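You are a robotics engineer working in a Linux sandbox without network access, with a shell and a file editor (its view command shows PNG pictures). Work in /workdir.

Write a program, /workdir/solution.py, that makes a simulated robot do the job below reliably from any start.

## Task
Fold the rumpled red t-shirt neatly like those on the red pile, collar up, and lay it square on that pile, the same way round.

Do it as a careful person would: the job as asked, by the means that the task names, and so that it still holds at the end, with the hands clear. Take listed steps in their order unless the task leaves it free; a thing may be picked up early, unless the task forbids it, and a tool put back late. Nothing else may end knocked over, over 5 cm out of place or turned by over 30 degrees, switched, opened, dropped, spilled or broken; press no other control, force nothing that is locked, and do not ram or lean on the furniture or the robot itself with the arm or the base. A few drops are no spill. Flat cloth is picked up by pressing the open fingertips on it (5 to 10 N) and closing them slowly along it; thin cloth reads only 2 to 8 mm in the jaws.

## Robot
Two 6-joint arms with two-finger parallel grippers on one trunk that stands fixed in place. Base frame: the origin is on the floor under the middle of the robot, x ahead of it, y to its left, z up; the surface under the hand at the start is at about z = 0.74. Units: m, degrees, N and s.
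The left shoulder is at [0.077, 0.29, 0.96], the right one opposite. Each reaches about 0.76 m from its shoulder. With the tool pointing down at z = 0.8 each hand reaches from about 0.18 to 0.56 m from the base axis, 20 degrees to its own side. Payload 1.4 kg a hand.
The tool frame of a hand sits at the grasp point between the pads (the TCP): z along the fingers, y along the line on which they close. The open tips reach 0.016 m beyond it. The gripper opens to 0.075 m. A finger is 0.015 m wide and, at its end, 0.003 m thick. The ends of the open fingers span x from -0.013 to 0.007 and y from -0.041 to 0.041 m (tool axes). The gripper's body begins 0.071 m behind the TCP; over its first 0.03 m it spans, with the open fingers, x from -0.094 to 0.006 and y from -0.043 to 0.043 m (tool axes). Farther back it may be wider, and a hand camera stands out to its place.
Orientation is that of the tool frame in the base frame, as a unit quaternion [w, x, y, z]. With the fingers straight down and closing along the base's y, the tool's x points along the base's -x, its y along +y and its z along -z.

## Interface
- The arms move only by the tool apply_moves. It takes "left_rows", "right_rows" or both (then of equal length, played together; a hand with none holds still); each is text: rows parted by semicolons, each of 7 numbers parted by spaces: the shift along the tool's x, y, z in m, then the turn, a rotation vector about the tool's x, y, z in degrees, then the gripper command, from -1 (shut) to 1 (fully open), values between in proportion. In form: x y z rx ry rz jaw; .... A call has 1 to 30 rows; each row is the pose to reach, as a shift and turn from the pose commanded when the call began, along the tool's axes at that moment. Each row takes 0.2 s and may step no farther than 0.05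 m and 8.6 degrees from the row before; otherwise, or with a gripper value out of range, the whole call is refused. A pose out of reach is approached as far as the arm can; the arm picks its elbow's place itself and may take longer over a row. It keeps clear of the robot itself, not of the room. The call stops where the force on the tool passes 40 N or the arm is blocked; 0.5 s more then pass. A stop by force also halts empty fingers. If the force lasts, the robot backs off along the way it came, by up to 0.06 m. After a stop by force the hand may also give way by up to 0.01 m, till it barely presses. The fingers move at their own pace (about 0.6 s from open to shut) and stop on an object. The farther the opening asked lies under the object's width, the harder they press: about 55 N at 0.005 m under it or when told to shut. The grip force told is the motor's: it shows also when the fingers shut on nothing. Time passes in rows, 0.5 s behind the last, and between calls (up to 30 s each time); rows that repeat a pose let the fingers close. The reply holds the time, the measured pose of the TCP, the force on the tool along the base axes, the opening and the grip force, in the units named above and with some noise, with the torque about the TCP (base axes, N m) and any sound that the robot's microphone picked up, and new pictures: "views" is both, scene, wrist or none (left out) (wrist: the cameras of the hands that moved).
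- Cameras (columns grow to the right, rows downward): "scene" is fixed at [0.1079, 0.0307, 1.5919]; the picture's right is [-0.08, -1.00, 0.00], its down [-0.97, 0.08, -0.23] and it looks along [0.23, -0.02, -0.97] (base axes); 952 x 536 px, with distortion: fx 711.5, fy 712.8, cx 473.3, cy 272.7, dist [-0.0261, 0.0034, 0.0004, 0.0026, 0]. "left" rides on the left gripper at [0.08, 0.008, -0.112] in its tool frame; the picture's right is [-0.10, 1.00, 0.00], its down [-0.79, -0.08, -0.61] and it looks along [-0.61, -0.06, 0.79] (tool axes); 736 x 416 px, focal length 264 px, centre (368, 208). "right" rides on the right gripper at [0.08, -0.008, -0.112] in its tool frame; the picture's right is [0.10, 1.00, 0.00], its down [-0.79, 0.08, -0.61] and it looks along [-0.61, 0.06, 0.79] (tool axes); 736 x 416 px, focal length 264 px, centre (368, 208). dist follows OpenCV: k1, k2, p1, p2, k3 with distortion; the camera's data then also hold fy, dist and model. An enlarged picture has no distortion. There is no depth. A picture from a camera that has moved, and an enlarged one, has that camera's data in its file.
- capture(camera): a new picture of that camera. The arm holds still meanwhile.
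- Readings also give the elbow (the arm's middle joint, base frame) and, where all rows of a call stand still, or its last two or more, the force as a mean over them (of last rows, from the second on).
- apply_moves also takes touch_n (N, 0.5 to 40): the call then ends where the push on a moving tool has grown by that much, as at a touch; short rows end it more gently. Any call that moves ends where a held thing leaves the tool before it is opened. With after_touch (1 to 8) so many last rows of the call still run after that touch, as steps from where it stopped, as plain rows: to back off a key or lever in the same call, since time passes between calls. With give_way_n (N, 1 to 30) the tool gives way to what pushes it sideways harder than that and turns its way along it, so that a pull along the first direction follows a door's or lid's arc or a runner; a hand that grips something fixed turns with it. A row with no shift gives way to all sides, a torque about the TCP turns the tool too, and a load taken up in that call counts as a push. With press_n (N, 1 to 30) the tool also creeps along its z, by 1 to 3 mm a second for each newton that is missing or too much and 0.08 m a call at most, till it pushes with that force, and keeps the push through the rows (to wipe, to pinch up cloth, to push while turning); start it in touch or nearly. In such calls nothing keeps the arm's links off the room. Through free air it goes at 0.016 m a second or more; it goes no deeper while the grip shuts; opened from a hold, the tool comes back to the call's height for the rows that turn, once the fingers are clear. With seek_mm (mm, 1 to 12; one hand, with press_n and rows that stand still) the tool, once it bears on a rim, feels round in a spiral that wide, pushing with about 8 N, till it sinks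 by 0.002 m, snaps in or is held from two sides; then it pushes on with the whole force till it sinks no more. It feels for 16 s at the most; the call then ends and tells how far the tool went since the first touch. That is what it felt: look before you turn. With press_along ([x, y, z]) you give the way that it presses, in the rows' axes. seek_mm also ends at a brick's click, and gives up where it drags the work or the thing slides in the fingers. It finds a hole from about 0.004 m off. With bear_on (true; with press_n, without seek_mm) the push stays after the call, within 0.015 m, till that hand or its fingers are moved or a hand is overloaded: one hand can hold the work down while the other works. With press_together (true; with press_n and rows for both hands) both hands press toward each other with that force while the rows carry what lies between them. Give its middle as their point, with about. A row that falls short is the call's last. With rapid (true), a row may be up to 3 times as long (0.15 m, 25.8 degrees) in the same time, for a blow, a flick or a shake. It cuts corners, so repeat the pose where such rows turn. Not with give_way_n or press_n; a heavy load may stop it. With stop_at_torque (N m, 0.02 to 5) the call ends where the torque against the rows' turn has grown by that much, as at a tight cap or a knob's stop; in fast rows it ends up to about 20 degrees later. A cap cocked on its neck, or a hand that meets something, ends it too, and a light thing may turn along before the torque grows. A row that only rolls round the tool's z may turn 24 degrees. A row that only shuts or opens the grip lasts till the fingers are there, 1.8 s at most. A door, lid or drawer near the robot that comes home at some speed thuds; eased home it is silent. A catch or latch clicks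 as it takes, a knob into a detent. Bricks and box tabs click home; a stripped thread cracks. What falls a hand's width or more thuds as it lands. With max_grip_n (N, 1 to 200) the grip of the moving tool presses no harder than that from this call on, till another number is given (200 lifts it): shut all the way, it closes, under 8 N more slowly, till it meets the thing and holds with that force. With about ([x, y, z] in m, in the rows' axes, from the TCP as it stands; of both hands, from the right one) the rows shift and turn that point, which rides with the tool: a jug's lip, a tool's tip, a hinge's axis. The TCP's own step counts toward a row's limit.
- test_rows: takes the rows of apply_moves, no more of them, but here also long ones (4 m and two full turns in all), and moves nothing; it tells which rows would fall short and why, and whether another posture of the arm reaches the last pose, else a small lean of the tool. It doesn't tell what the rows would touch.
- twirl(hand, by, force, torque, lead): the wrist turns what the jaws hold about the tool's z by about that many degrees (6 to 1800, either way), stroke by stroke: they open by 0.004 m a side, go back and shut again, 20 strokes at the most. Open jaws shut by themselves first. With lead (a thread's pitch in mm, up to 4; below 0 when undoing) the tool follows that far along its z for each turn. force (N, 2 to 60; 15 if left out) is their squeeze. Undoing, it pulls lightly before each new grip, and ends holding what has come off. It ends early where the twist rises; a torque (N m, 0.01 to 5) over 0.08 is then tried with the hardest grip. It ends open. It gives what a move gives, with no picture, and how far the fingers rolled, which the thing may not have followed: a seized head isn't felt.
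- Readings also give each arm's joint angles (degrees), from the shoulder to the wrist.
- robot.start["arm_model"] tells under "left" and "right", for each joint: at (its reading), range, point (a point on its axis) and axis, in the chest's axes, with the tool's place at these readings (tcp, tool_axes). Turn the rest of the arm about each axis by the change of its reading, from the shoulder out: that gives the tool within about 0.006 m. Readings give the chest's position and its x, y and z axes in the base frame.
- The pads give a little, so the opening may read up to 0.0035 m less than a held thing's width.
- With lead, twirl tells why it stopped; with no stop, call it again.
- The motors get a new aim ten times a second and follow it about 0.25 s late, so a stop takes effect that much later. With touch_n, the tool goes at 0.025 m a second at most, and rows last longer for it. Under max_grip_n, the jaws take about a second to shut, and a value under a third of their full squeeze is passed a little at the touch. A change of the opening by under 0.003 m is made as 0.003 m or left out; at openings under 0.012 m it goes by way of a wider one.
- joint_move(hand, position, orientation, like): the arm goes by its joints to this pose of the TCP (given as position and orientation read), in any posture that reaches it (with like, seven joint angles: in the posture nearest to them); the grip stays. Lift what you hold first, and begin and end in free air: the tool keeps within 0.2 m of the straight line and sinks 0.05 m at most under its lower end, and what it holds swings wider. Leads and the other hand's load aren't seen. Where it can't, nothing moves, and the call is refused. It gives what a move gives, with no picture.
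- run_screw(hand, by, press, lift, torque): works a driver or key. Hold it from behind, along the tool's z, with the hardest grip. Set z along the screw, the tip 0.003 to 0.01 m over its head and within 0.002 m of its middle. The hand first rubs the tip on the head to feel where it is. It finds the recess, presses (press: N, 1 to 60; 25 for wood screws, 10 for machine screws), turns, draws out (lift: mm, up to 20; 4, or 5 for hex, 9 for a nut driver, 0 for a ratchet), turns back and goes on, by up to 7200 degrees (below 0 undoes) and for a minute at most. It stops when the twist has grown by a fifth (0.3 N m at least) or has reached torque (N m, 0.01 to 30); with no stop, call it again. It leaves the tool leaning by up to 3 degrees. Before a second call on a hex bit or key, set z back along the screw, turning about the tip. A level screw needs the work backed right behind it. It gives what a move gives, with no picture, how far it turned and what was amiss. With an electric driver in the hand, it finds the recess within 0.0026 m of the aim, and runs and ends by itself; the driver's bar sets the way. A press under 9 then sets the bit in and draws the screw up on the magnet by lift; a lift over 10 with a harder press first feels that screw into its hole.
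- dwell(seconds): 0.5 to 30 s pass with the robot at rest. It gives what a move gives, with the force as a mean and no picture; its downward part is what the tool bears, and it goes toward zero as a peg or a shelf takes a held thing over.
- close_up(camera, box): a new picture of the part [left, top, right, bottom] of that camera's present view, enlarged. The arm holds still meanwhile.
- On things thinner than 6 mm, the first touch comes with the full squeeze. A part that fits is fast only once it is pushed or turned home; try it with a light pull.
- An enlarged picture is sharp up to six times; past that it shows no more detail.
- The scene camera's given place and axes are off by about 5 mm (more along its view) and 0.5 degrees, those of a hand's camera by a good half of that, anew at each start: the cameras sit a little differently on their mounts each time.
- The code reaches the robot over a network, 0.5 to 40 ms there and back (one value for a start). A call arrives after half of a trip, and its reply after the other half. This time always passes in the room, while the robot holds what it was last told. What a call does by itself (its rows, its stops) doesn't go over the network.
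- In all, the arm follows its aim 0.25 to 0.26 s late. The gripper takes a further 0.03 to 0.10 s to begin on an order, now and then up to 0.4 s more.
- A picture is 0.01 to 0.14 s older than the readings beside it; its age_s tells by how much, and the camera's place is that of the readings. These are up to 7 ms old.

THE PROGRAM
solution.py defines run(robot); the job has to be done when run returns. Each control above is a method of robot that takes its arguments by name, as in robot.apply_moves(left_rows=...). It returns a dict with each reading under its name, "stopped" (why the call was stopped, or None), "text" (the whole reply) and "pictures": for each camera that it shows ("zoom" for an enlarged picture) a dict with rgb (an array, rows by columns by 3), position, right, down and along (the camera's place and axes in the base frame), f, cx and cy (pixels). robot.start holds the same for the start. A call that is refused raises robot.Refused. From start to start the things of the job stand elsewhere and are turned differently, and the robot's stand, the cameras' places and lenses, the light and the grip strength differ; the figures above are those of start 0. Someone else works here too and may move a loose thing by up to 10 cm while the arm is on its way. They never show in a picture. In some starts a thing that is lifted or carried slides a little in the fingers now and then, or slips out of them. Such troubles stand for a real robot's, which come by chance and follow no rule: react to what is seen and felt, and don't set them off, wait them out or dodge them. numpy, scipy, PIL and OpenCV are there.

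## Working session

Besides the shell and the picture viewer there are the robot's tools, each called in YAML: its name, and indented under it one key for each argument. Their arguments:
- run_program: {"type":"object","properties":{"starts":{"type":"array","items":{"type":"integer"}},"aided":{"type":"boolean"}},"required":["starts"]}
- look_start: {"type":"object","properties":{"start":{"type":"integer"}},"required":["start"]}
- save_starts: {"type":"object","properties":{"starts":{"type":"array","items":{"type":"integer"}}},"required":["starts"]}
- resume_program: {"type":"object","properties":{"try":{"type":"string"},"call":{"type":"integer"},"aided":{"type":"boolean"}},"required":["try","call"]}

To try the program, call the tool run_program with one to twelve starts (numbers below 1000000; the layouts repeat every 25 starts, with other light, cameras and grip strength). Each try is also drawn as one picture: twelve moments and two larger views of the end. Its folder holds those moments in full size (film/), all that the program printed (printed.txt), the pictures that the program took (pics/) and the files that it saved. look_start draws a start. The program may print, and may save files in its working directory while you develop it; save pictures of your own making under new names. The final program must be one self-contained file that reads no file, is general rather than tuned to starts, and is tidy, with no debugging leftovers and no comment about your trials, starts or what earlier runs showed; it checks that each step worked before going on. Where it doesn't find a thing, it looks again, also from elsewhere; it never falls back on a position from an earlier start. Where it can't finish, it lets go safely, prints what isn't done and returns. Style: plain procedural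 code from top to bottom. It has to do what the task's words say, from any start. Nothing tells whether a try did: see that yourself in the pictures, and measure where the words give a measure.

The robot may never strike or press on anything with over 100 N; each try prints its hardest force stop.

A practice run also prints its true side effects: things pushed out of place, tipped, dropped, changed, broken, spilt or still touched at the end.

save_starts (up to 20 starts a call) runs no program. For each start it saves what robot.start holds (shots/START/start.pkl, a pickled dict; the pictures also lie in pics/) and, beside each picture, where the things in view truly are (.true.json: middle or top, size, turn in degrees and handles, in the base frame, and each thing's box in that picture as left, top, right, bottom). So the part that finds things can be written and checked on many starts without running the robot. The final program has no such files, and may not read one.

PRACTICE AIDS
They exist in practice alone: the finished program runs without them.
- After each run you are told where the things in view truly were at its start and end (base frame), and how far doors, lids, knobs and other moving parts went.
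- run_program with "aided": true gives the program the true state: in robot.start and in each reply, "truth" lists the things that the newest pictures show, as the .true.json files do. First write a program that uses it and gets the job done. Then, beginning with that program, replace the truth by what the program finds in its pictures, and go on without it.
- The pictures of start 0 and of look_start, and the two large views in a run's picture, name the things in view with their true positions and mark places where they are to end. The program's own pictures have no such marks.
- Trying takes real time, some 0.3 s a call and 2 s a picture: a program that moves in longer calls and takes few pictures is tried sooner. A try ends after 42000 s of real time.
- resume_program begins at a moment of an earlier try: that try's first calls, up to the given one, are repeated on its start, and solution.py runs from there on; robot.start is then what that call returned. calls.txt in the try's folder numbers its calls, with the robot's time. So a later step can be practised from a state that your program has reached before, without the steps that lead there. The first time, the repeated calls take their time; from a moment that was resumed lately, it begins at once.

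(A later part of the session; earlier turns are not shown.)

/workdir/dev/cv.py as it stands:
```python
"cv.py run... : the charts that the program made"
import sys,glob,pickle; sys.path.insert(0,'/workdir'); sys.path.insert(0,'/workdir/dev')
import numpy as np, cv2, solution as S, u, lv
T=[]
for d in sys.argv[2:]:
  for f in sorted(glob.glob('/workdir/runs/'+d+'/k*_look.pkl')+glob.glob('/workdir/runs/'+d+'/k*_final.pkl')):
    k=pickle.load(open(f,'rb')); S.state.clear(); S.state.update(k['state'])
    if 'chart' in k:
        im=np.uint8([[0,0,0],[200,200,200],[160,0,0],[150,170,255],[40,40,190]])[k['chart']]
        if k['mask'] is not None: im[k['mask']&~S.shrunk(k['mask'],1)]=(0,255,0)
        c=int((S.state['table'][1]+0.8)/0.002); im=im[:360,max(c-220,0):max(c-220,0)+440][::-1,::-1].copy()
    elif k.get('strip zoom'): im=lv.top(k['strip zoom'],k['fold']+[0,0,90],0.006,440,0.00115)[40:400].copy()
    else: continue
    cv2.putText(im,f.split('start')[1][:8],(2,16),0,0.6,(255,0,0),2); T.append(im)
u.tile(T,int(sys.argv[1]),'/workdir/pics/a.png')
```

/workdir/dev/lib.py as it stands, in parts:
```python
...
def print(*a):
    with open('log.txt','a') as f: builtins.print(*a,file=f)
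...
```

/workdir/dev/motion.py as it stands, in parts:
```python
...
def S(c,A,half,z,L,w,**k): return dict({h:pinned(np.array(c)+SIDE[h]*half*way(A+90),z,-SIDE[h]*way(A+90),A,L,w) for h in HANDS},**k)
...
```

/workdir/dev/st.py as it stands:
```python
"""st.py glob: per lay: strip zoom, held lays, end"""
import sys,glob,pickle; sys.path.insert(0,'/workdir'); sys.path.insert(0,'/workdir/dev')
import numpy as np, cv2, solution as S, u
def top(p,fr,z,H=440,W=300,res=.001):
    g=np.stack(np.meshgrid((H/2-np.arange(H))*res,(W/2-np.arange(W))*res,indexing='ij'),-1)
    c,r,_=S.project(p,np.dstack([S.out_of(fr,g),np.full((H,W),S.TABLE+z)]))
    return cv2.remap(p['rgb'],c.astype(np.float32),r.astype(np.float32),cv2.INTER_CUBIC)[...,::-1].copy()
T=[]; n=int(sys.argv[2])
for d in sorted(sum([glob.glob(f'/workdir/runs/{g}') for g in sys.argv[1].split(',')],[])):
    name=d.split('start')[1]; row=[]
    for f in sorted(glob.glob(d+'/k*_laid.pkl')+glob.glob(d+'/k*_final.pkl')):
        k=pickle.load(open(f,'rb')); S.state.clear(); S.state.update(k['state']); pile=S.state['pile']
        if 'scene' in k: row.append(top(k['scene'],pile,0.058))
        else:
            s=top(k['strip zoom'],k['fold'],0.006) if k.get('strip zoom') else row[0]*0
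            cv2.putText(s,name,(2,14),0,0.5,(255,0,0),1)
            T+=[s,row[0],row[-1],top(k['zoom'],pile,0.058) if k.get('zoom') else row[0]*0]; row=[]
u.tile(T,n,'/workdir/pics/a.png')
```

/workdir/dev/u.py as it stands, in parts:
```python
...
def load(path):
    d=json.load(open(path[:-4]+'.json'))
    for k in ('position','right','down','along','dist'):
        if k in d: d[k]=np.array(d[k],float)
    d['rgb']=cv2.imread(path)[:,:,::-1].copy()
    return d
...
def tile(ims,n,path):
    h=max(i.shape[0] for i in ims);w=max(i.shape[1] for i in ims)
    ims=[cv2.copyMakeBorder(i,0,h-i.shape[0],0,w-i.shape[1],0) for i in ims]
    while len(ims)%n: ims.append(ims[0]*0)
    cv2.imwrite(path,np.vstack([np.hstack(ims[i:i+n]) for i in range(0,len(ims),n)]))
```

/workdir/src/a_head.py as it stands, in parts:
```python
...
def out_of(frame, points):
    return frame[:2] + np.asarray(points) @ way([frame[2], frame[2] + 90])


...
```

run_program:
  starts: [4109,4114,4119,4122,4134,4147]
  aided: true

```text
start 4109: the program ran to its end; ended at 167 s after 100 calls; force stops 0; side effects: none; picture: runs/057_start4109/film.png
truly, at the start (base frame, m): red t-shirt middle [0.493, 0.259, 0.762], its own corners (two of the hem, then the upper outer ends) [[0.466, 0.211, 0.743], [0.493, 0.266, 0.742], [0.556, 0.229, 0.741], [0.39, 0.326, 0.742]], the middle of its top edge [0.51, 0.315, 0.742], 22% lying open; folded red t-shirt middle [0.658, 0.026, 0.771], turned -44.0 degrees
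truly, at the end (base frame, m): red t-shirt middle [0.638, 0.023, 0.797], its own corners (two of the hem, then the upper outer ends) [[0.661, 0.091, 0.791], [0.745, 0.041, 0.792], [0.66, 0.085, 0.809], [0.669, 0.076, 0.795]], the middle of its top edge [0.725, 0.095, 0.783], 28% lying open
truly, parts that move: flat card box inner wall turns from 90 (shut) to 0 (open) degrees: -0 at the start, -0 to -0 on the way, -0 at the end; flat card box wall top turns from 90 (shut) to 0 (open) degrees: -0 at the start, -0 to -0 on the way, -0 at the end; flat card box front wall turns from 90 (shut) to 0 (open) degrees: -0 at the start, -0 to -0 on the way, -0 at the end; flat card box right front ear turns from 90 (shut) to 0 (open) degrees: -0 at the start, -0 to -0 on the way, -0 at the end; flat card box left front ear turns from 90 (shut) to 0 (open) degrees: -0 at the start, -0 to -0 on the way, -0 at the end
Not done: once.

start 4114: the program ran to its end; ended at 151 s after 92 calls; force stops 0; side effects: none; picture: runs/057_start4114/film.png
truly, at the start (base frame, m): red t-shirt middle [0.464, 0.276, 0.762], its own corners (two of the hem, then the upper outer ends) [[0.437, 0.227, 0.743], [0.463, 0.283, 0.742], [0.527, 0.246, 0.741], [0.359, 0.342, 0.741]], the middle of its top edge [0.479, 0.332, 0.742], 22% lying open; folded red t-shirt middle [0.658, 0.026, 0.771], turned -44.0 degrees; folded red t-shirt middle [0.671, 0.028, 0.75], turned -46.0 degrees
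truly, at the end (base frame, m): red t-shirt middle [0.649, 0.022, 0.801], its own corners (two of the hem, then the upper outer ends) [[0.696, 0.062, 0.807], [0.787, 0.022, 0.796], [0.612, 0.083, 0.802], [0.708, 0.021, 0.804]], the middle of its top edge [0.716, 0.108, 0.784], 26% lying open
truly, parts that move: flat card box inner wall turns from 90 (shut) to 0 (open) degrees: -0 at the start, -0 to -0 on the way, -0 at the end; flat card box wall top turns from 90 (shut) to 0 (open) degrees: -0 at the start, -0 to -0 on the way, -0 at the end; flat card box front wall turns from 90 (shut) to 0 (open) degrees: -0 at the start, -0 to -0 on the way, -0 at the end; flat card box right front ear turns from 90 (shut) to 0 (open) degrees: -0 at the start, -0 to -0 on the way, -0 at the end; flat card box left front ear turns from 90 (shut) to 0 (open) degrees: -0 at the start, -0 to -0 on the way, -0 at the end
Not done: once.

start 4119: the program ran to its end; ended at 168 s after 99 calls; force stops 0; side effects: none; picture: runs/057_start4119/film.png
truly, at the start (base frame, m): red t-shirt middle [0.498, 0.231, 0.762], its own corners (two of the hem, then the upper outer ends) [[0.47, 0.182, 0.743], [0.497, 0.238, 0.742], [0.561, 0.2, 0.741], [0.394, 0.298, 0.742]], the middle of its top edge [0.514, 0.286, 0.742], 22% lying open; folded red t-shirt middle [0.658, 0.026, 0.771], turned -44.0 degrees
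truly, at the end (base frame, m): red t-shirt middle [0.652, 0.007, 0.797], its own corners (two of the hem, then the upper outer ends) [[0.694, 0.102, 0.79], [0.797, 0.004, 0.786], [0.614, 0.053, 0.805], [0.71, 0.015, 0.787]], the middle of its top edge [0.729, 0.075, 0.786], 26% lying open
truly, parts that move: flat card box inner wall turns from 90 (shut) to 0 (open) degrees: -0 at the start, -0 to -0 on the way, -0 at the end; flat card box wall top turns from 90 (shut) to 0 (open) degrees: -0 at the start, -0 to -0 on the way, -0 at the end; flat card box front wall turns from 90 (shut) to 0 (open) degrees: -0 at the start, -0 to -0 on the way, -0 at the end; flat card box right front ear turns from 90 (shut) to 0 (open) degrees: -0 at the start, -0 to -0 on the way, -0 at the end; flat card box left front ear turns from 90 (shut) to 0 (open) degrees: -0 at the start, -0 to -0 on the way, -0 at the end
Not done: once.

start 4122: the program ran to its end; ended at 152 s after 101 calls; force stops 0; side effects: none; picture: runs/057_start4122/film.png
truly, at the start (base frame, m): red t-shirt middle [0.375, 0.265, 0.762], its own corners (two of the hem, then the upper outer ends) [[0.354, 0.214, 0.743], [0.374, 0.272, 0.742], [0.441, 0.243, 0.741], [0.264, 0.319, 0.741]], the middle of its top edge [0.384, 0.322, 0.742], 22% lying open; folded red t-shirt middle [0.587, 0.026, 0.771], turned -44.0 degrees; folded red t-shirt middle [0.6, 0.028, 0.75], turned -46.0 degrees
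truly, at the end (base frame, m): red t-shirt middle [0.575, 0.021, 0.795], its own corners (two of the hem, then the upper outer ends) [[0.592, 0.136, 0.788], [0.69, 0.036, 0.789], [0.578, 0.077, 0.805], [0.627, 0.024, 0.787]], the middle of its top edge [0.651, 0.104, 0.783], 29% lying open
truly, parts that move: flat card box inner wall turns from 90 (shut) to 0 (open) degrees: -0 at the start, -0 to -0 on the way, -0 at the end; flat card box wall top turns from 90 (shut) to 0 (open) degrees: -0 at the start, -0 to -0 on the way, -0 at the end; flat card box front wall turns from 90 (shut) to 0 (open) degrees: -0 at the start, -0 to -0 on the way, -0 at the end; flat card box right front ear turns from 90 (shut) to 0 (open) degrees: -0 at the start, -0 to -0 on the way, -0 at the end; flat card box left front ear turns from 90 (shut) to 0 (open) degrees: -0 at the start, -0 to -0 on the way, -0 at the end
Not done: once.

start 4134: the program ran to its end; ended at 406 s after 237 calls; force stops 0; side effects: none; picture: runs/057_start4134/film.png
truly, at the start (base frame, m): red t-shirt middle [0.493, 0.259, 0.762], its own corners (two of the hem, then the upper outer ends) [[0.466, 0.211, 0.743], [0.493, 0.266, 0.742], [0.556, 0.229, 0.741], [0.39, 0.326, 0.742]], the middle of its top edge [0.51, 0.315, 0.742], 22% lying open; folded red t-shirt middle [0.658, 0.026, 0.771], turned -44.0 degrees
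truly, at the end (base frame, m): red t-shirt middle [0.637, 0.028, 0.799], its own corners (two of the hem, then the upper outer ends) [[0.66, 0.105, 0.787], [0.74, 0.067, 0.789], [0.701, 0.06, 0.795], [0.658, 0.067, 0.794]], the middle of its top edge [0.709, 0.089, 0.8], 27% lying open
truly, parts that move: flat card box inner wall turns from 90 (shut) to 0 (open) degrees: -0 at the start, -0 to -0 on the way, -0 at the end; flat card box wall top turns from 90 (shut) to 0 (open) degrees: -0 at the start, -0 to -0 on the way, -0 at the end; flat card box front wall turns from 90 (shut) to 0 (open) degrees: -0 at the start, -0 to -0 on the way, -0 at the end; flat card box left front ear turns from 90 (shut) to 0 (open) degrees: -0 at the start, -0 to -0 on the way, -0 at the end
Not done: once.

start 4147: the program ran to its end; ended at 493 s after 295 calls; force stops 0; side effects: tee pile was pushed out of place; picture: runs/057_start4147/film.png
truly, at the start (base frame, m): red t-shirt middle [0.375, 0.265, 0.762], its own corners (two of the hem, then the upper outer ends) [[0.354, 0.214, 0.743], [0.374, 0.272, 0.742], [0.441, 0.243, 0.741], [0.264, 0.319, 0.741]], the middle of its top edge [0.384, 0.322, 0.742], 22% lying open; folded red t-shirt middle [0.587, 0.026, 0.771], turned -44.0 degrees; folded red t-shirt middle [0.6, 0.028, 0.75], turned -46.0 degrees
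truly, at the end (base frame, m): red t-shirt middle [0.617, -0.044, 0.784], its own corners (two of the hem, then the upper outer ends) [[0.658, 0.096, 0.794], [0.696, -0.026, 0.742], [0.686, -0.001, 0.772], [0.654, -0.016, 0.781]], the middle of its top edge [0.701, 0.006, 0.774], 29% lying open
truly, parts that move: flat card box inner wall turns from 90 (shut) to 0 (open) degrees: -0 at the start, -0 to -0 on the way, -0 at the end; flat card box wall top turns from 90 (shut) to 0 (open) degrees: -0 at the start, -0 to -0 on the way, -0 at the end; flat card box front wall turns from 90 (shut) to 0 (open) degrees: -0 at the start, -0 to -0 on the way, -0 at the end; flat card box left front ear turns from 90 (shut) to 0 (open) degrees: -0 at the start, -0 to -0 on the way, -0 at the end; flat card box right side turns from 90 (shut) to 0 (open) degrees: -0 at the start, -0 to -0 on the way, -0 at the end; flat card box left side turns from 90 (shut) to 0 (open) degrees: -0 at the start, -0 to -0 on the way, -0 at the end
Not done: once.
```

```bash
cd /workdir; python3 dev/st.py '057_*' 8; python3 -c "
import cv2; im=cv2.imread('/workdir/pics/a.png'); cv2.imwrite('/workdir/pics/a.png',cv2.resize(im,None,fx=.7,fy=.7,interpolation=cv2.INTER_AREA))"; for r in runs/057_*; do echo == $r; grep -E 'SIDES|HEM|CUFFS|OPEN|SHAKE|DRAW|ONTO|marks|JUDGE|!!' $r/log.txt | sed -E 's/^\[[0-9]+\|([0-9]+)\.[0-9]+\]/\1/; s/([0-9]\.[0-9]{3})[0-9e-]+/\1/g; s/(SIDES|HEM|CUFFS|OPEN|SHAKE|DRAW|!! [a-z]+).*/\1/; s/np.float64//' | dev/f 150 | tr '\n' ';'; echo; done
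```

```text
== runs/057_start4109
3 OPEN;39 CUFFS;69 HEM;98 SIDES;98 !! arms;103 !! arms;131 ONTO PILE [.427 .214 14.053] [.651 .026 46.614];148 marks [.067 -.009] wanted [.071 (.005)];155 marks [.072 .002] wanted [.071 (.005)];163 JUDGE size [227.557 197.989] low [-116.448 -95.168] high [111.109 102.821] out 9 neck [75.895 .713] hull [-68.816 23.046] miss 21 [102.351 101.349;
== runs/057_start4114
3 OPEN;37 CUFFS;61 HEM;90 SIDES;94 !! arms;101 !! arms;122 ONTO PILE [.432 .215 19.236] [.66 .034 46.05];139 marks [.082 .004] wanted [.071 (-.005)];147 JUDGE size [218.328 209.928] low [-114.8 -115.919] high [103.528 94.009] out 8 neck [88.082 20.151] hull [-55.804 6.743] miss 31 [90 95.786];
== runs/057_start4119
3 OPEN;41 CUFFS;67 HEM;98 SIDES;98 !! arms;103 !! arms;107 !! arms;112 !! arms;113 !! arms;134 ONTO PILE [.428 .22 17.24] [.661 .034 46.112];150 marks [.086 -.012] wanted [.071 (-.017)];157 marks None wanted [.071 (-.017)];164 JUDGE size [204.662 202.015] low [-115.011 -114.955] high [89.651 87.061] out 9 neck [66.905 -21.654] hull [-75.285 -7.162] miss 24 [99.377 99.557;
== runs/057_start4122
3 OPEN;36 CUFFS;61 HEM;86 SIDES;86 !! arms;91 !! arms;123 ONTO PILE [.409 .22 15.787] [.577 .018 46.151];141 marks [.073 -.003] wanted [.071 (-.001)];148 JUDGE size [199.585 209.062] low [-113.335 -105.755] high [86.25 103.307] out 5 neck [43.333 .326] hull [-77.072 4.07] miss 27 [92.55 107.054];
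== runs/057_start4134
3 OPEN;37 CUFFS;61 HEM;87 SIDES;87 !! arms;91 !! arms;99 !! arms;113 SHAKE;145 SHAKE;145 !! arms;171 SHAKE;200 SHAKE;229 CUFFS;256 SHAKE;282 HEM;282 CUFFS;307 HEM;333 SIDES;333 !! arms;370 ONTO PILE [.429 .291 -56.39] [.649 .018 45.488];387 marks [.048 -.014] wanted [.071 (-.007)];394 marks [.07 -.009] wanted [.071 (-.007)];402 JUDGE size [214.22 226.932] low [-114.121 -104.151] high [100.1 122.782] out 8 neck [61.864 12.574] hull [-54.36 16.24] miss 45 [102.764 104.327];
== runs/057_start4147
3 OPEN;38 CUFFS;63 HEM;89 SIDES;89 !! arms;94 !! arms;104 !! arms;117 SHAKE;143 CUFFS;143 !! arms;170 HEM;196 CUFFS;220 HEM;251 SIDES;251 CUFFS;275 HEM;300 CUFFS;324 HEM;353 CUFFS;377 HEM;406 SIDES;406 !! arms;411 !! arms;412 !! arms;417 !! arms;417 !! arms;419 !! arms;420 !! arms;421 !! arms;447 ONTO PILE [.406 .286 -57.369] [.658 -.023 45.611];447 !! arms;450 !! arms;463 !! tight;466 marks [.086 -.059] wanted [.071 (-.020)];466 !! tight;472 marks [.101 -.02] wanted [.071 (-.020)];477 !! tight;482 marks [.086 -.03] wanted [.071 (-.020)];490 JUDGE size [212.622 211.017] low [-156.193 -124.926] high [56.429 86.09] out 28 neck [52.436 -18.312] hull [-119.014 -28.175] miss 55 [90 90];
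```

View /workdir/pics/a.png

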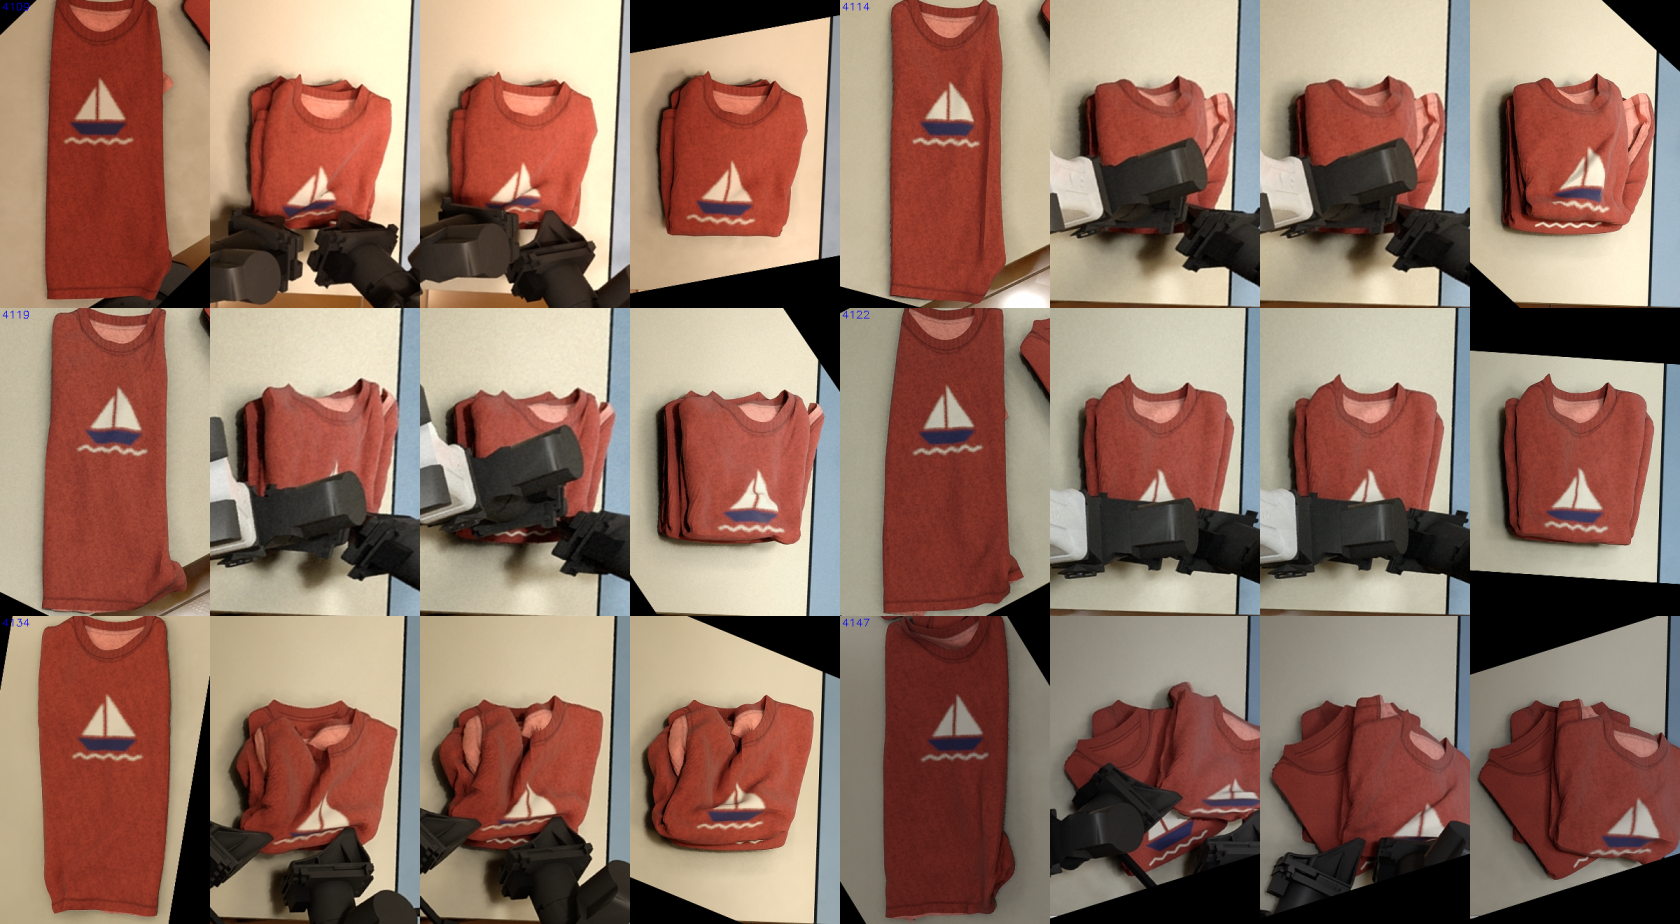

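```bash
cd /workdir; for r in 4134 4147; do echo == $r; grep -m1 -B3 -A26 SIDES runs/057_start$r/log.txt | sed -E 's/^\[[0-9]+\|([0-9]+)\.[0-9]+\]/\1/; s/([0-9]\.[0-9]{3})[0-9e-]+/\1/g; s/out of reach, approached as far as the arm can//' | grep -v 'line?' | dev/f 250; done; python3 dev/cv.py 8 057_start4134 057_start4147;  python3 -c "
import cv2; im=cv2.imread('/workdir/pics/a.png'); cv2.imwrite('/workdir/pics/a.png',cv2.resize(im,None,fx=.5,fy=.5,interpolation=cv2.INTER_AREA))"
```

```text
== 4134
87 plan [.397 .203 -98.119] -> [.465 .14 -75] side -1 cost 18.5
87 SIDES [.436 .265 -10.634] {'left': ([.584 .177]) 'right': ([.211 .23])} 3.929 18.474
87 stance {'left': ([-11 25 -5]) 'right': ([-41 -15 13])} [(5 3) (9 6) (78 73) (181 81)]
87 !! arms -.013
91 |l [.584 .179 .801] [-7 20 -20] e=[-1 1 1] F=[8.8 -.3 -.8] w=.036 |r [.211 .236 .801] [-39 . 20] e=[-. -1 1] F=[-2.8 -4.6 -.1] w=.036 
91 register left offset [-.004 .005 -.002] [-1.1 -1.2 -.1] fit 1.0
91 register right offset [.004 .003 .] [-.5 -.2 .5] fit .99
91 !! arms -.004
93 |l [.575 .183 .79] [-11 25 -4] e=[-1 . .] F=[5.3 -.9 .5] w=.036 |r [.218 .235 .791] [-41 -15 13] e=[. -1 1] F=[-4.9 -8.9 .3] w=.036 
94 |l [.576 .182 .744] [-11 25 -4] e=[. . 2] F=[-.9 -.2 1.3] w=.036 |r [.217 .237 .746] [-41 -15 13] e=[-1 1 4] F=[-5.3 -9.8 5.4] w=.036 
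95 |l [.576 .183 .741] [-11 25 -4] e=[. 1 2] F=[-1.3 .4 .6] w=.036 
96 |l [.577 .183 .739] [-11 25 -4] e=[1 . 2] F=[-1.0 -.1 1.8] w=.036 
96 |l [.578 .182 .738] [-11 25 -4] e=[2 -. 3] F=[-4.6 .3 3.5] w=.036 
97 |l [.579 .182 .738] [-11 25 -4] e=[3 -. 5] F=[-1.2 .5 6.1] w=.036 
98 |l [.581 .181 .739] [-10 26 -5] e=[7 -1 5] F=[7.9 -2.7 1.5] w=.002 |r [.215 .239 .747] [-40 -16 14] e=[-1 2 4] F=[3.0 4.6 2.3] w=.003 
99 |l [.575 .182 .763] [-11 25 -4] e=[-1 -. -2] F=[4.3 -1.0 -3.0] w=.002 |r [.218 .236 .764] [-41 -15 13] e=[-. 1 -1] F=[.8 1.5 -1.5] w=.003 
99 !! arms .001
102 |l [.65 .165 1.063] [28 49 -20] e=[-3 -. -3] F=[-8.9 .9 -4.3] w=.002 |r [.294 .065 1.077] [-20 20 20] e=[1 1 -2] F=[.5 .6 -1.5] w=.003 
103 |l [.657 .166 1.064] [28 49 -20] e=[-5 -2 -3] F=[-14.7 .1 -6.4] w=.002 |r [.287 .063 1.077] [-20 20 20] e=[4 1 -1] F=[3.4 4.2 2.8] w=.003 
109 |l [.647 .195 .786] [15 29 -1] e=[-3 -1 .] F=[-10.5 2.0 .7] w=.002 |r [.282 .094 .761] [-17 . .] e=[3 2 .] F=[5.0 8.3 -2.2] w=.003 
113 |l [.201 .561 .96] [15 . -.] e=[1 1 .] F=[.9 1.0 .4] w=.034 |r [.139 -.579 .959] [-17 -. -.] e=[-1 1 -1] F=[-.3 -2.0 -1.9] w=.033 
113 strip? [.479 .195 11.321] [.474 .207 20.217] widths [.171 .17 .171 .17 .167 .165 .161 .161 .166 .171 .157] ends [-.25 .176] neck [.156 .025] [114]
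113 flat? [.157 .017] [.17 .172 .165 .161]
113 SHAKE {'left': ([.246 .174]) 'right': ([.54  .131])} right False .069
113 plan [.393 .152 81.576] -> [.285 .3 .] side 1 cost 6.1
113 stance {'left': ([82 . .]) 'right': ([52 25 31])} [(9 4) (84 79) (10 4) (85 79)]
== 4147
89 plan [.387 .239 -97.806] -> [.435 .16 -75] side -1 cost 14.6
89 SIDES [.429 .305 -8.658] {'left': ([.576 .213]) 'right': ([.198 .265])} 7.232 14.644
89 stance {'left': ([-9 15 -2]) 'right': ([-39 -27 22])} [(15 13) (26 22) (85 80) (205 105)]
89 !! arms -.005
94 |l [.58 .206 .802] [-7 20 -10] e=[-. 1 2] F=[-7.0 1.1 .8] w=.037 |r [.203 .264 .8] [-35 . 30] e=[-1 -1 -.] F=[1.9 2.2 .9] w=.037 
94 register left offset [.004 -.008 -.] [1.2 -.1 -1.3] fit 1.0
94 register right offset [.004 -.01 -.001] [2.2 -1.8 1.3] fit .99
94 !! arms -.011
96 |l [.578 .206 .79] [-9 15 -3] e=[. 1 -.] F=[-12.7 2.6 .2] w=.037 |r [.207 .26 .79] [-39 -27 25] e=[-1 . -.] F=[4.4 6.2 -.7] w=.037 
97 |l [.578 .205 .744] [-9 15 -3] e=[. -. 2] F=[4.5 -1.1 5.0] w=.037 |r [.206 .264 .75] [-39 -28 26] e=[-2 3 8] F=[-6.2 -9.0 6.9] w=.037 
98 |l [.578 .205 .743] [-9 15 -3] e=[-. -. 3] F=[-3.9 1.3 6.6] w=.037 
99 |l [.578 .205 .744] [-8 15 -4] e=[3 -1 3] F=[6.1 -.7 4.4] w=.003 |r [.204 .265 .75] [-38 -29 26] e=[-2 3 7] F=[5.3 7.7 .9] w=.001 
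100 |l [.576 .205 .762] [-9 14 -3] e=[-2 -. -3] F=[-4.2 1.0 -1.0] w=.003 |r [.207 .261 .766] [-39 -28 25] e=[-1 1 1] F=[6.9 10.9 -4.7] w=.001 
101 |r [.206 .261 .766] [-39 -28 25] e=[-2 . .] F=[6.9 11.5 -3.6] w=.047 
102 |r [.206 .264 .751] [-39 -29 26] e=[-2 4 9] F=[-1.9 -3.6 5.3] w=.047 
103 |r [.206 .265 .75] [-39 -28 26] e=[-1 3 7] F=[-6.8 -9.9 4.5] w=.003 
104 |r [.207 .261 .766] [-39 -28 25] e=[-1 1 1] F=[5.6 7.7 -2.6] w=.003 
104 !! arms -.005
107 |l [.629 .171 1.069] [26 49 -10] e=[-3 -1 -5] F=[-7.7 .6 -5.5] w=.002 |r [.264 .072 1.083] [-13 . 30] e=[3 1 -2] F=[-3.6 -3.9 -5.3] w=.003 
108 |l [.637 .172 1.07] [26 49 -11] e=[-5 -3 -4] F=[-12.2 .0 -5.0] w=.002 |r [.257 .07 1.083] [-13 1 30] e=[6 1 -2] F=[6.8 3.6 2.7] w=.003 
113 |l [.625 .204 .754] [17 29 .] e=[-3 2 -3] F=[8.4 -.3 -.8] w=.002 |r [.252 .103 .77] [-15 . 1] e=[2 4 2] F=[1.0 3.5 .7] w=.003 
117 |l [.201 .56 .959] [17 -. -.] e=[1 . -1] F=[-2.8 -3.3 -1.6] w=.033 |r [.14 -.58 .96] [-15 -. -.] e=[-. -. .] F=[-2.3 4.4 -2.7] w=.034 
117 strip? [.447 .223 16.382] [.445 .23 18.381] widths [.213 .217 .193 .192 .19 .186 .179 .177 .178 .168 .165] ends [-.249 .178] neck [.154 .007] []
117 flat? [.154 -.004] [.226 .194 .189 .18]
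117 SHAKE {'left': ([.621 .215]) 'right': ([.289 .073])} right False .076
117 plan [.455 .144 -66.876] -> [.57 .16 -7.5] side -1 cost 42.2
```

View /workdir/pics/a.png

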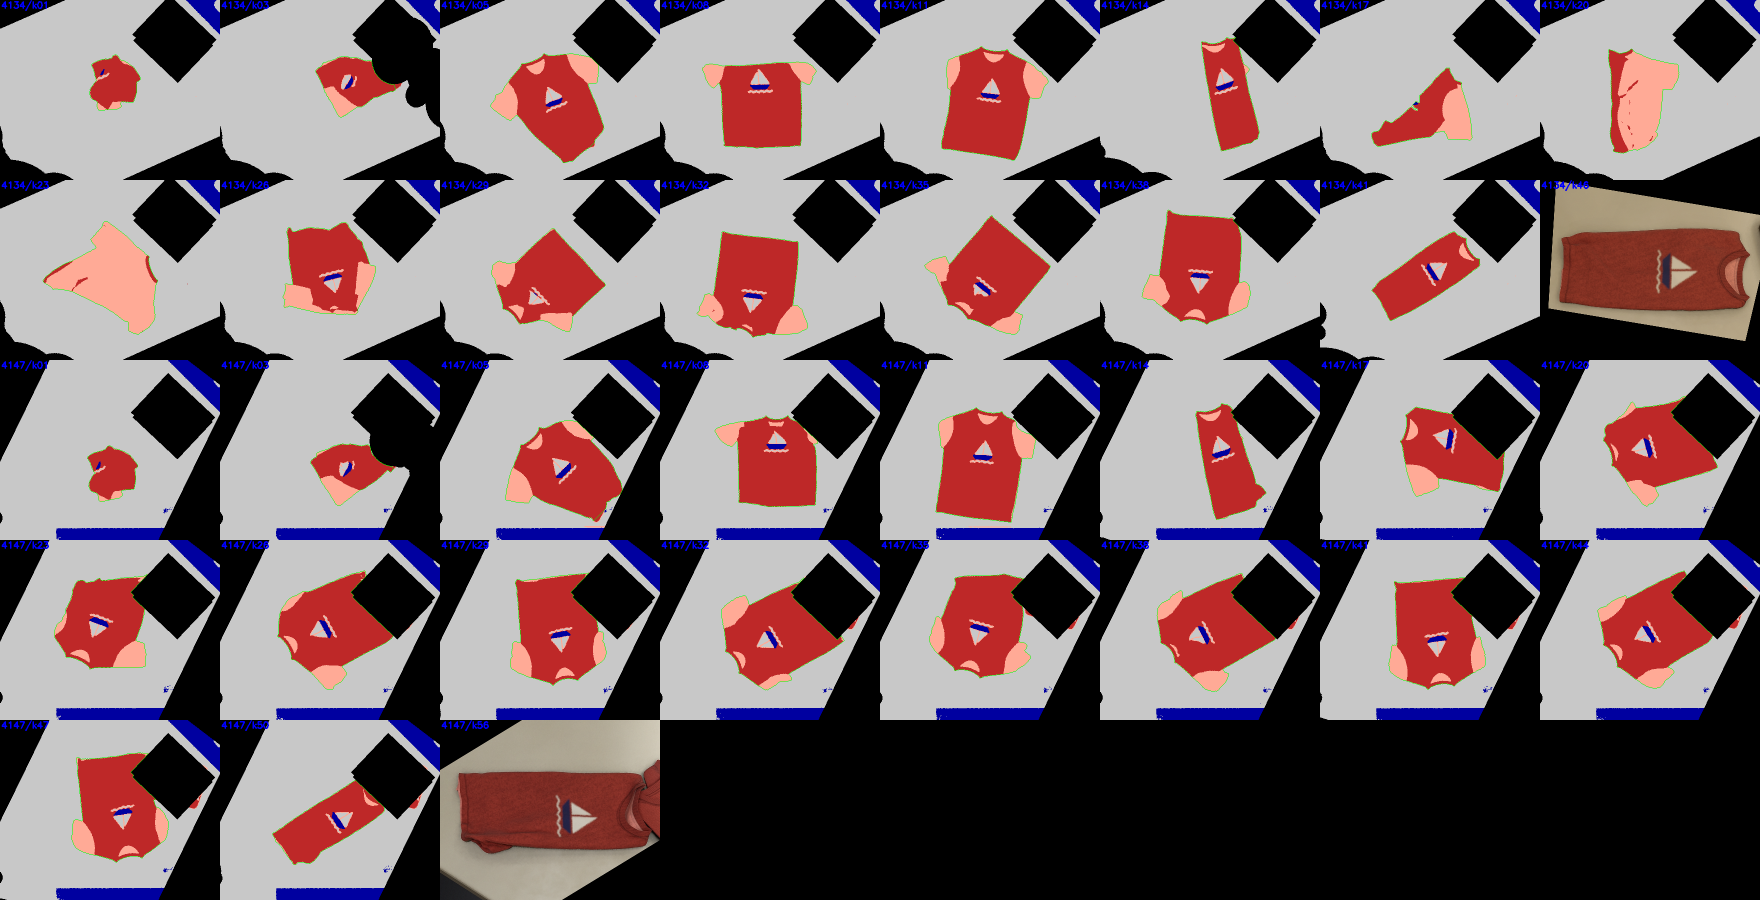

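```bash
cd /workdir; for r in 4109 4114 4119 4122; do echo == $r; grep -A22 ONTO runs/057_start$r/log.txt | sed -E 's/^\[[0-9]+\|([0-9]+)\.[0-9]+\]//; s/([0-9]\.[0-9]{4})[0-9e-]+/\1/g; s/out of reach, approached as far as the arm can//' | sed -n '3,4p;6,11p' | dev/f 200; python3 -c "
import pickle,glob
k=pickle.load(open(glob.glob('runs/057_start$r/k*final.pkl')[0],'rb')); print({h:(b*1000).round() for h,b in k['state']['bias'].items()})"; done
cat > /tmp/v.py <<'E'
import sys,glob,pickle; sys.path.insert(0,'/workdir'); sys.path.insert(0,'/workdir/dev')
import numpy as np, cv2, solution as S, lv, u
T=[]
for r in sys.argv[1:]:
    k=pickle.load(open(glob.glob(f'/workdir/runs/{r}/k*final.pkl')[0],'rb'))
    T.append(lv.top(k['strip zoom'],np.r_[S.out_of(k['fold'],[-.14,0]),k['fold'][2]],0.006,380,.0007))
u.tile(T,4,'/workdir/pics/a.png')
E
python3 /tmp/v.py 057_start4109 057_start4114 057_start4119 057_start4122
```

```text
== 4109
 register left offset [-.001 -.014 -.002] [-.8 -3.3 3.2] fit 1.0
 register right offset [.002 -.012 .] [.2 -.8 1.1] fit .99
 |l [.416 .242 .746] [-76 7 -35] e=[1 -1 4] F=[-1.2 .8 9.1] w=.075 |r [.441 .162 .748] [100 -7 40] e=[1 3 6] F=[-2.7 -2.1 6.0] w=.075 
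 |l [.417 .241 .746] [-76 7 -35] e=[2 -2 6] F=[-3.8 .5 11.3] w=.075 |r [.44 .163 .748] [100 -8 41] e=[1 5 8] F=[3.6 2.3 5.1] w=.075 
 |l [.421 .239 .746] [-76 7 -36] e=[6 -6 5] F=[2.6 1.5 5.6] w=.008 |r [.444 .164 .748] [101 -7 41] e=[4 7 7] F=[-9.2 -7.4 6.2] w=.0068 
 |l [.417 .242 .766] [-76 7 -35] e=[1 -1 1] F=[2.5 .3 -3.2] w=.0076 |r [.44 .159 .764] [100 -8 40] e=[. -. -1] F=[2.0 1.6 -2.6] w=.0068 
 |l [.671 .118 1.015] [-55 50 -20] e=[-2 1 -2] F=[-10.4 3.5 -5.4] w=.0076 |r [.74 .061 1.018] [136 58 61] e=[-3 5 -2] F=[-15.4 -5.1 .1] w=.0068 
 |l [.559 -.005 .799] [-53 51 -30] e=[2 1 3] F=[2.6 -1.6 1.6] w=.0076 |r [.625 -.062 .801] [133 9 31] e=[-3 5 1] F=[-11.9 -1.7 .7] w=.0066 
{'left': array([-2., -1.,  2.]), 'right': array([2., 1., 6.])}
== 4114
 register left offset [-.006 .003 -.] [.2 -2.2 -.8] fit .93
 register right offset [-.008 .007 .002] [-1.4 -2.5 1] fit .84
 |l [.413 .256 .744] [-71 12 -38] e=[. -. 2] F=[-.1 -.2 4.8] w=.0747 |r [.445 .197 .762] [98 -5 43] e=[9 14 20] F=[-6.7 -6.8 14.1] w=.0747 
 |l [.413 .254 .743] [-71 12 -39] e=[1 -2 4] F=[-3.4 .8 8.2] w=.0747 
 |l [.413 .252 .742] [-71 12 -40] e=[1 -4 6] F=[-.5 .6 8.7] w=.0747 
 |l [.415 .252 .742] [-71 12 -41] e=[3 -6 5] F=[-4.0 -2.1 6.4] w=.008 |r [.448 .198 .762] [98 -5 44] e=[11 17 19] F=[-.7 -1.9 8.4] w=.0076 
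 |l [.413 .254 .765] [-71 12 -39] e=[. -3 -.] F=[2.4 .7 -4.4] w=.0078 |r [.437 .188 .769] [97 -6 41] e=[1 5 4] F=[-7.7 -6.9 2.2] w=.0074 
 |l [.682 .115 1.009] [-48 49 -39] e=[-2 1 -4] F=[-9.2 1.9 -3.6] w=.0076 |r [.736 .067 1.03] [135 59 61] e=[-4 4 1] F=[-12.2 -5.5 1.1] w=.0071 
{'left': array([ 1., -2., -2.]), 'right': array([-1.,  2., 14.])}
== 4119
 register left offset [-.002 -. .002] [2.7 -.4 .6] fit 1.0
 register right offset [-.005 .016 .003] [-2.8 2.2 -.9] fit .94
 |l [.422 .254 .748] [-73 13 -40] e=[9 -7 6] F=[-1.8 .3 9.9] w=.0748 |r [.439 .205 .756] [95 -. 42] e=[4 11 14] F=[-5.2 -6.8 12.1] w=.0751 
 |l [.424 .255 .748] [-74 13 -40] e=[11 -8 5] F=[.9 -.1 3.8] w=.0075 |r [.442 .206 .758] [96 -. 44] e=[7 14 15] F=[2.0 1.5 5.6] w=.0078 
 |l [.418 .254 .765] [-73 12 -40] e=[4 -7 .] F=[3.9 1.1 -3.7] w=.0075 |r [.437 .2 .768] [95 -1 42] e=[2 6 3] F=[8.6 7.8 -3.3] w=.0075 
 |l [.686 .108 1.025] [-47 51 -40] e=[. 1 3] F=[10.3 -2.0 .7] w=.0071 |r [.74 .074 1.031] [135 59 62] e=[. 5 2] F=[-14.4 -5.8 .4] w=.0071 
 |l [.58 -.013 .806] [-52 51 -30] e=[6 -4 6] F=[.5 -1.0 2.0] w=.0071 |r [.632 -.043 .808] [138 10 51] e=[4 4 .] F=[-.9 .0 -1.3] w=.0071 
 marks [.086 -.012] wanted [.071 np.float64(-.0175)]
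{'left': array([ 1., -8.,  6.]), 'right': array([-1.,  8., 14.])}
== 4122
 register left offset [.002 -.013 -.001] [-.8 .3 -1.8] fit .98
 register right offset [.005 -.025 -.002] [1.8 -.7 .1] fit .87
 |l [.4 .25 .749] [-74 12 -40] e=[2 -3 7] F=[-.5 2.2 13.3] w=.0746 |r [.427 .152 .745] [92 -5 31] e=[1 2 3] F=[-1.4 -1.5 3.4] w=.075 
 |r [.427 .154 .744] [92 -5 32] e=[2 3 5] F=[7.5 7.0 4.2] w=.075 
 |r [.427 .154 .743] [93 -5 32] e=[1 4 7] F=[3.6 2.4 5.7] w=.075 
 |r [.427 .155 .743] [93 -5 32] e=[2 5 8] F=[-4.1 -3.9 6.9] w=.075 
 |l [.4 .249 .75] [-74 12 -41] e=[3 -6 7] F=[-.1 .3 5.6] w=.0073 |r [.43 .157 .743] [93 -5 33] e=[5 9 8] F=[8.3 8.1 2.8] w=.0078 
 |l [.396 .251 .768] [-74 11 -39] e=[-2 -2 3] F=[1.9 .4 -3.9] w=.007 |r [.425 .154 .764] [92 -3 35] e=[-1 3 -1] F=[2.0 1.5 -3.2] w=.0077 
{'left': array([-1.,  6.,  7.]), 'right': array([ 1., -6., -2.])}
```

View /workdir/pics/a.png

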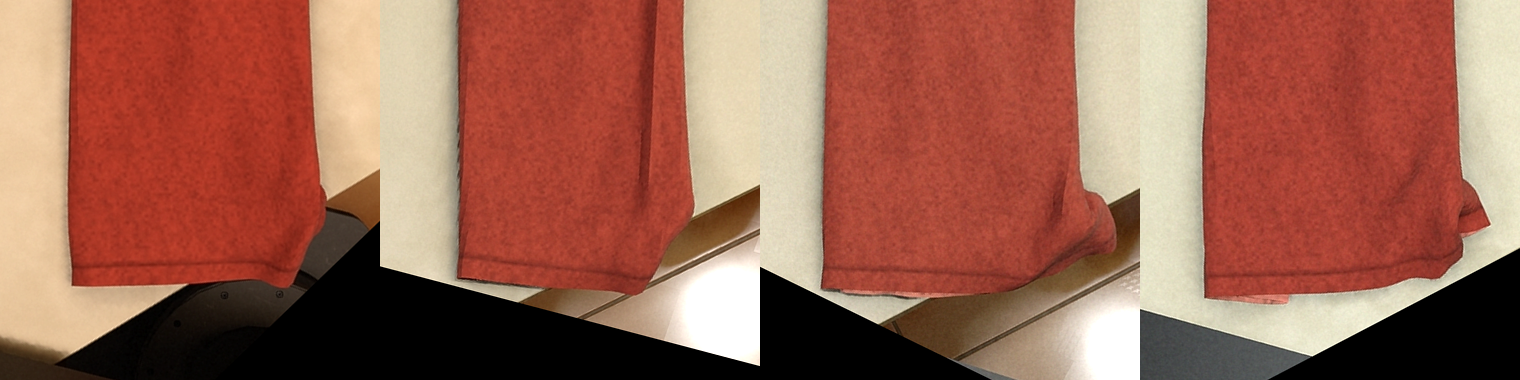

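```bash
cd /workdir; for r in 4109 4114 4119 4122; do echo == $r; grep -m1 -A32 SIDES runs/057_start$r/log.txt | sed -E 's/^\[[0-9]+\|([0-9]+)\.[0-9]+\]//; s/([0-9]\.[0-9]{4})[0-9e-]+/\1/g; s/out of reach, approached as far as the arm can//; s/\|l [^|]*//; s/F=\[[^]]*\]//' | sed '/strip?/q' | grep -E '\|r|SIDES|strip|register right' | dev/f 175; done
```

```text
== 4109
 SIDES [.436 .287 -6.105] {'left': ([.586 .191]) 'right': ([.209 .228])} 4.1559 27.0697
 |r [.21 .22 .802] [-34 . 20] e=[-2 . 2] w=.0376 
 register right offset [.004 -.015 .] [-. -.1 .4] fit .9
 |r [.217 .217 .79] [-36 -20 15] e=[. -. .] w=.0376 
 |r [.216 .217 .747] [-36 -21 15] e=[-1 . 5] w=.0376 
 |r [.214 .219 .747] [-36 -21 15] e=[-1 1 4] w=.0028 
 |r [.216 .218 .765] [-36 -21 15] e=[-. 1 -.] w=.0028 
 |r [.279 .067 1.078] [-19 20 20] e=[2 -. -.] w=.0026 
 |r [.272 .065 1.08] [-18 21 20] e=[5 1 1] w=.0026 
 |r [.267 .097 .762] [-15 . 1] e=[2 2 .] w=.0024 
 |r [.139 -.583 .96] [-15 -. -.] e=[-1 -3 .] w=.0336 
 strip? [.463 .221 14.053] [.46 .233 13.793] widths [.176 .182 .176 .173 .172 .17 .168 .166 .166 .178 .163] ends [-.246 .182] neck [.157 .009] []
== 4114
 SIDES [.429 .291 -6.551] {'left': ([.574 .2]) 'right': ([.207 .235])} 4.2844 25.5221
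 |r [.198 .251 .802] [-33 -. 30] e=[-2 1 2] w=.0375 
 register right offset [-.007 .007 .] [-. . -.] fit .0
 |r [.205 .244 .788] [-37 -24 18] e=[-. . -2] w=.0375 
 |r [.199 .251 .762] [-36 -27 21] e=[-6 7 20] w=.0373 
 |r [.2 .256 .763] [-36 -27 22] e=[-4 11 20] w=.003 
 |r [.204 .245 .766] [-37 -25 19] e=[-1 1 1] w=.003 
 |r [.274 .088 1.089] [-19 20 20] e=[1 2 .] w=.003 
 |r [.268 .087 1.091] [-19 21 20] e=[5 3 2] w=.003 
 |r [.263 .118 .773] [-15 1 1] e=[2 4 1] w=.0028 
 |r [.139 -.58 .959] [-15 -. -.] e=[-1 -. -1] w=.0338 
 strip? [.467 .225 19.236] [.468 .225 15.982] widths [.154 .165 .163 .161 .16 .159 .16 .158 .157 .156 .158] ends [-.247 .172] neck [.148 -.002] []
== 4119
 SIDES [.451 .289 -9.564] {'left': ([.6  .19]) 'right': ([.221 .247])} 3.7691 28.5398
 |r [.221 .271 .803] [129 -20 40] e=[-1 1 3] w=.0371 
 register right offset [-.005 .012 .003] [-1.3 -1.8 -.4] fit .97
 |r [.222 .268 .79] [126 -23 32] e=[1 -. .] w=.0371 
 |r [.22 .278 .756] [126 -25 34] e=[-1 10 14] w=.0367 
 |r [.223 .282 .757] [127 -25 36] e=[1 15 14] w=.0027 
 |r [.222 .27 .764] [126 -24 32] e=[. 1 -1] w=.0027 
 |r [.221 .269 .765] [125 -24 32] e=[. 1 -1] w=.0476 
 |r [.221 .279 .757] [127 -25 35] e=[-. 11 15] w=.0476 
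 |r [.224 .283 .757] [127 -24 36] e=[1 16 14] w=.0034 
 |r [.221 .271 .765] [126 -24 33] e=[-. 3 -.] w=.0034 
 |r [.225 .246 .81] [129 -17 31] e=[. . .] w=.0034 ['right hand : row 2 (row 2: the arm would meet the other arm; short by .017 m and 3.0 degrees)']
 |r [.231 .245 .877] [159 -18 35] e=[4 4 5] w=.0034 
 |r [.264 .128 .772] [152 -9 11] e=[6 6 .] w=.0034 
 |r [.144 -.584 .956] [-4 -. .] e=[4 -4 -4] w=.0343 
 strip? [.465 .228 17.24] [.467 .219 15.005] widths [.196 .195 .18 .18 .177 .175 .175 .171 .167 .166 .166] ends [-.252 .176] neck [.149 -.014] []
== 4122
 SIDES [.425 .304 -7.636] {'left': ([.574 .212]) 'right': ([.196 .265])} 8.4121 16.4928
 |r [.198 .256 .801] [-33 -. 30] e=[-3 -2 1] w=.0372 
 register right offset [.003 -.017 -.001] [2.4 -2.1 1.1] fit .97
 |r [.205 .254 .79] [-38 -28 24] e=[. -. .] w=.0372 
 |r [.204 .256 .751] [-38 -29 25] e=[-1 2 9] w=.0372 
 |r [.202 .257 .749] [-38 -29 25] e=[-1 2 6] w=.0022 
 |r [.204 .254 .766] [-38 -29 25] e=[-. . 1] w=.0022 
 |r [.206 .254 .764] [-38 -28 24] e=[1 -. -2] w=.0476 
 |r [.204 .257 .751] [-38 -29 26] e=[-1 3 9] w=.0476 
 |r [.203 .258 .75] [-38 -29 25] e=[-. 3 7] w=.0032 
 |r [.204 .255 .766] [-38 -29 25] e=[-1 1 1] w=.0032 
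 |r [.264 .069 1.084] [-12 . 30] e=[4 4 -.] w=.0032 
 |r [.256 .064 1.085] [-12 1 30] e=[5 2 .] w=.0032 
 |r [.249 .096 .769] [-14 1 1] e=[1 4 1] w=.0031 
 |r [.14 -.581 .959] [-14 -. -.] e=[. -1 -1] w=.0342 
 strip? [.445 .228 15.787] [.445 .228 19.393] widths [.19 .195 .181 .18 .177 .175 .173 .171 .171 .163 .157] ends [-.249 .181] neck [.158 .007] []
```

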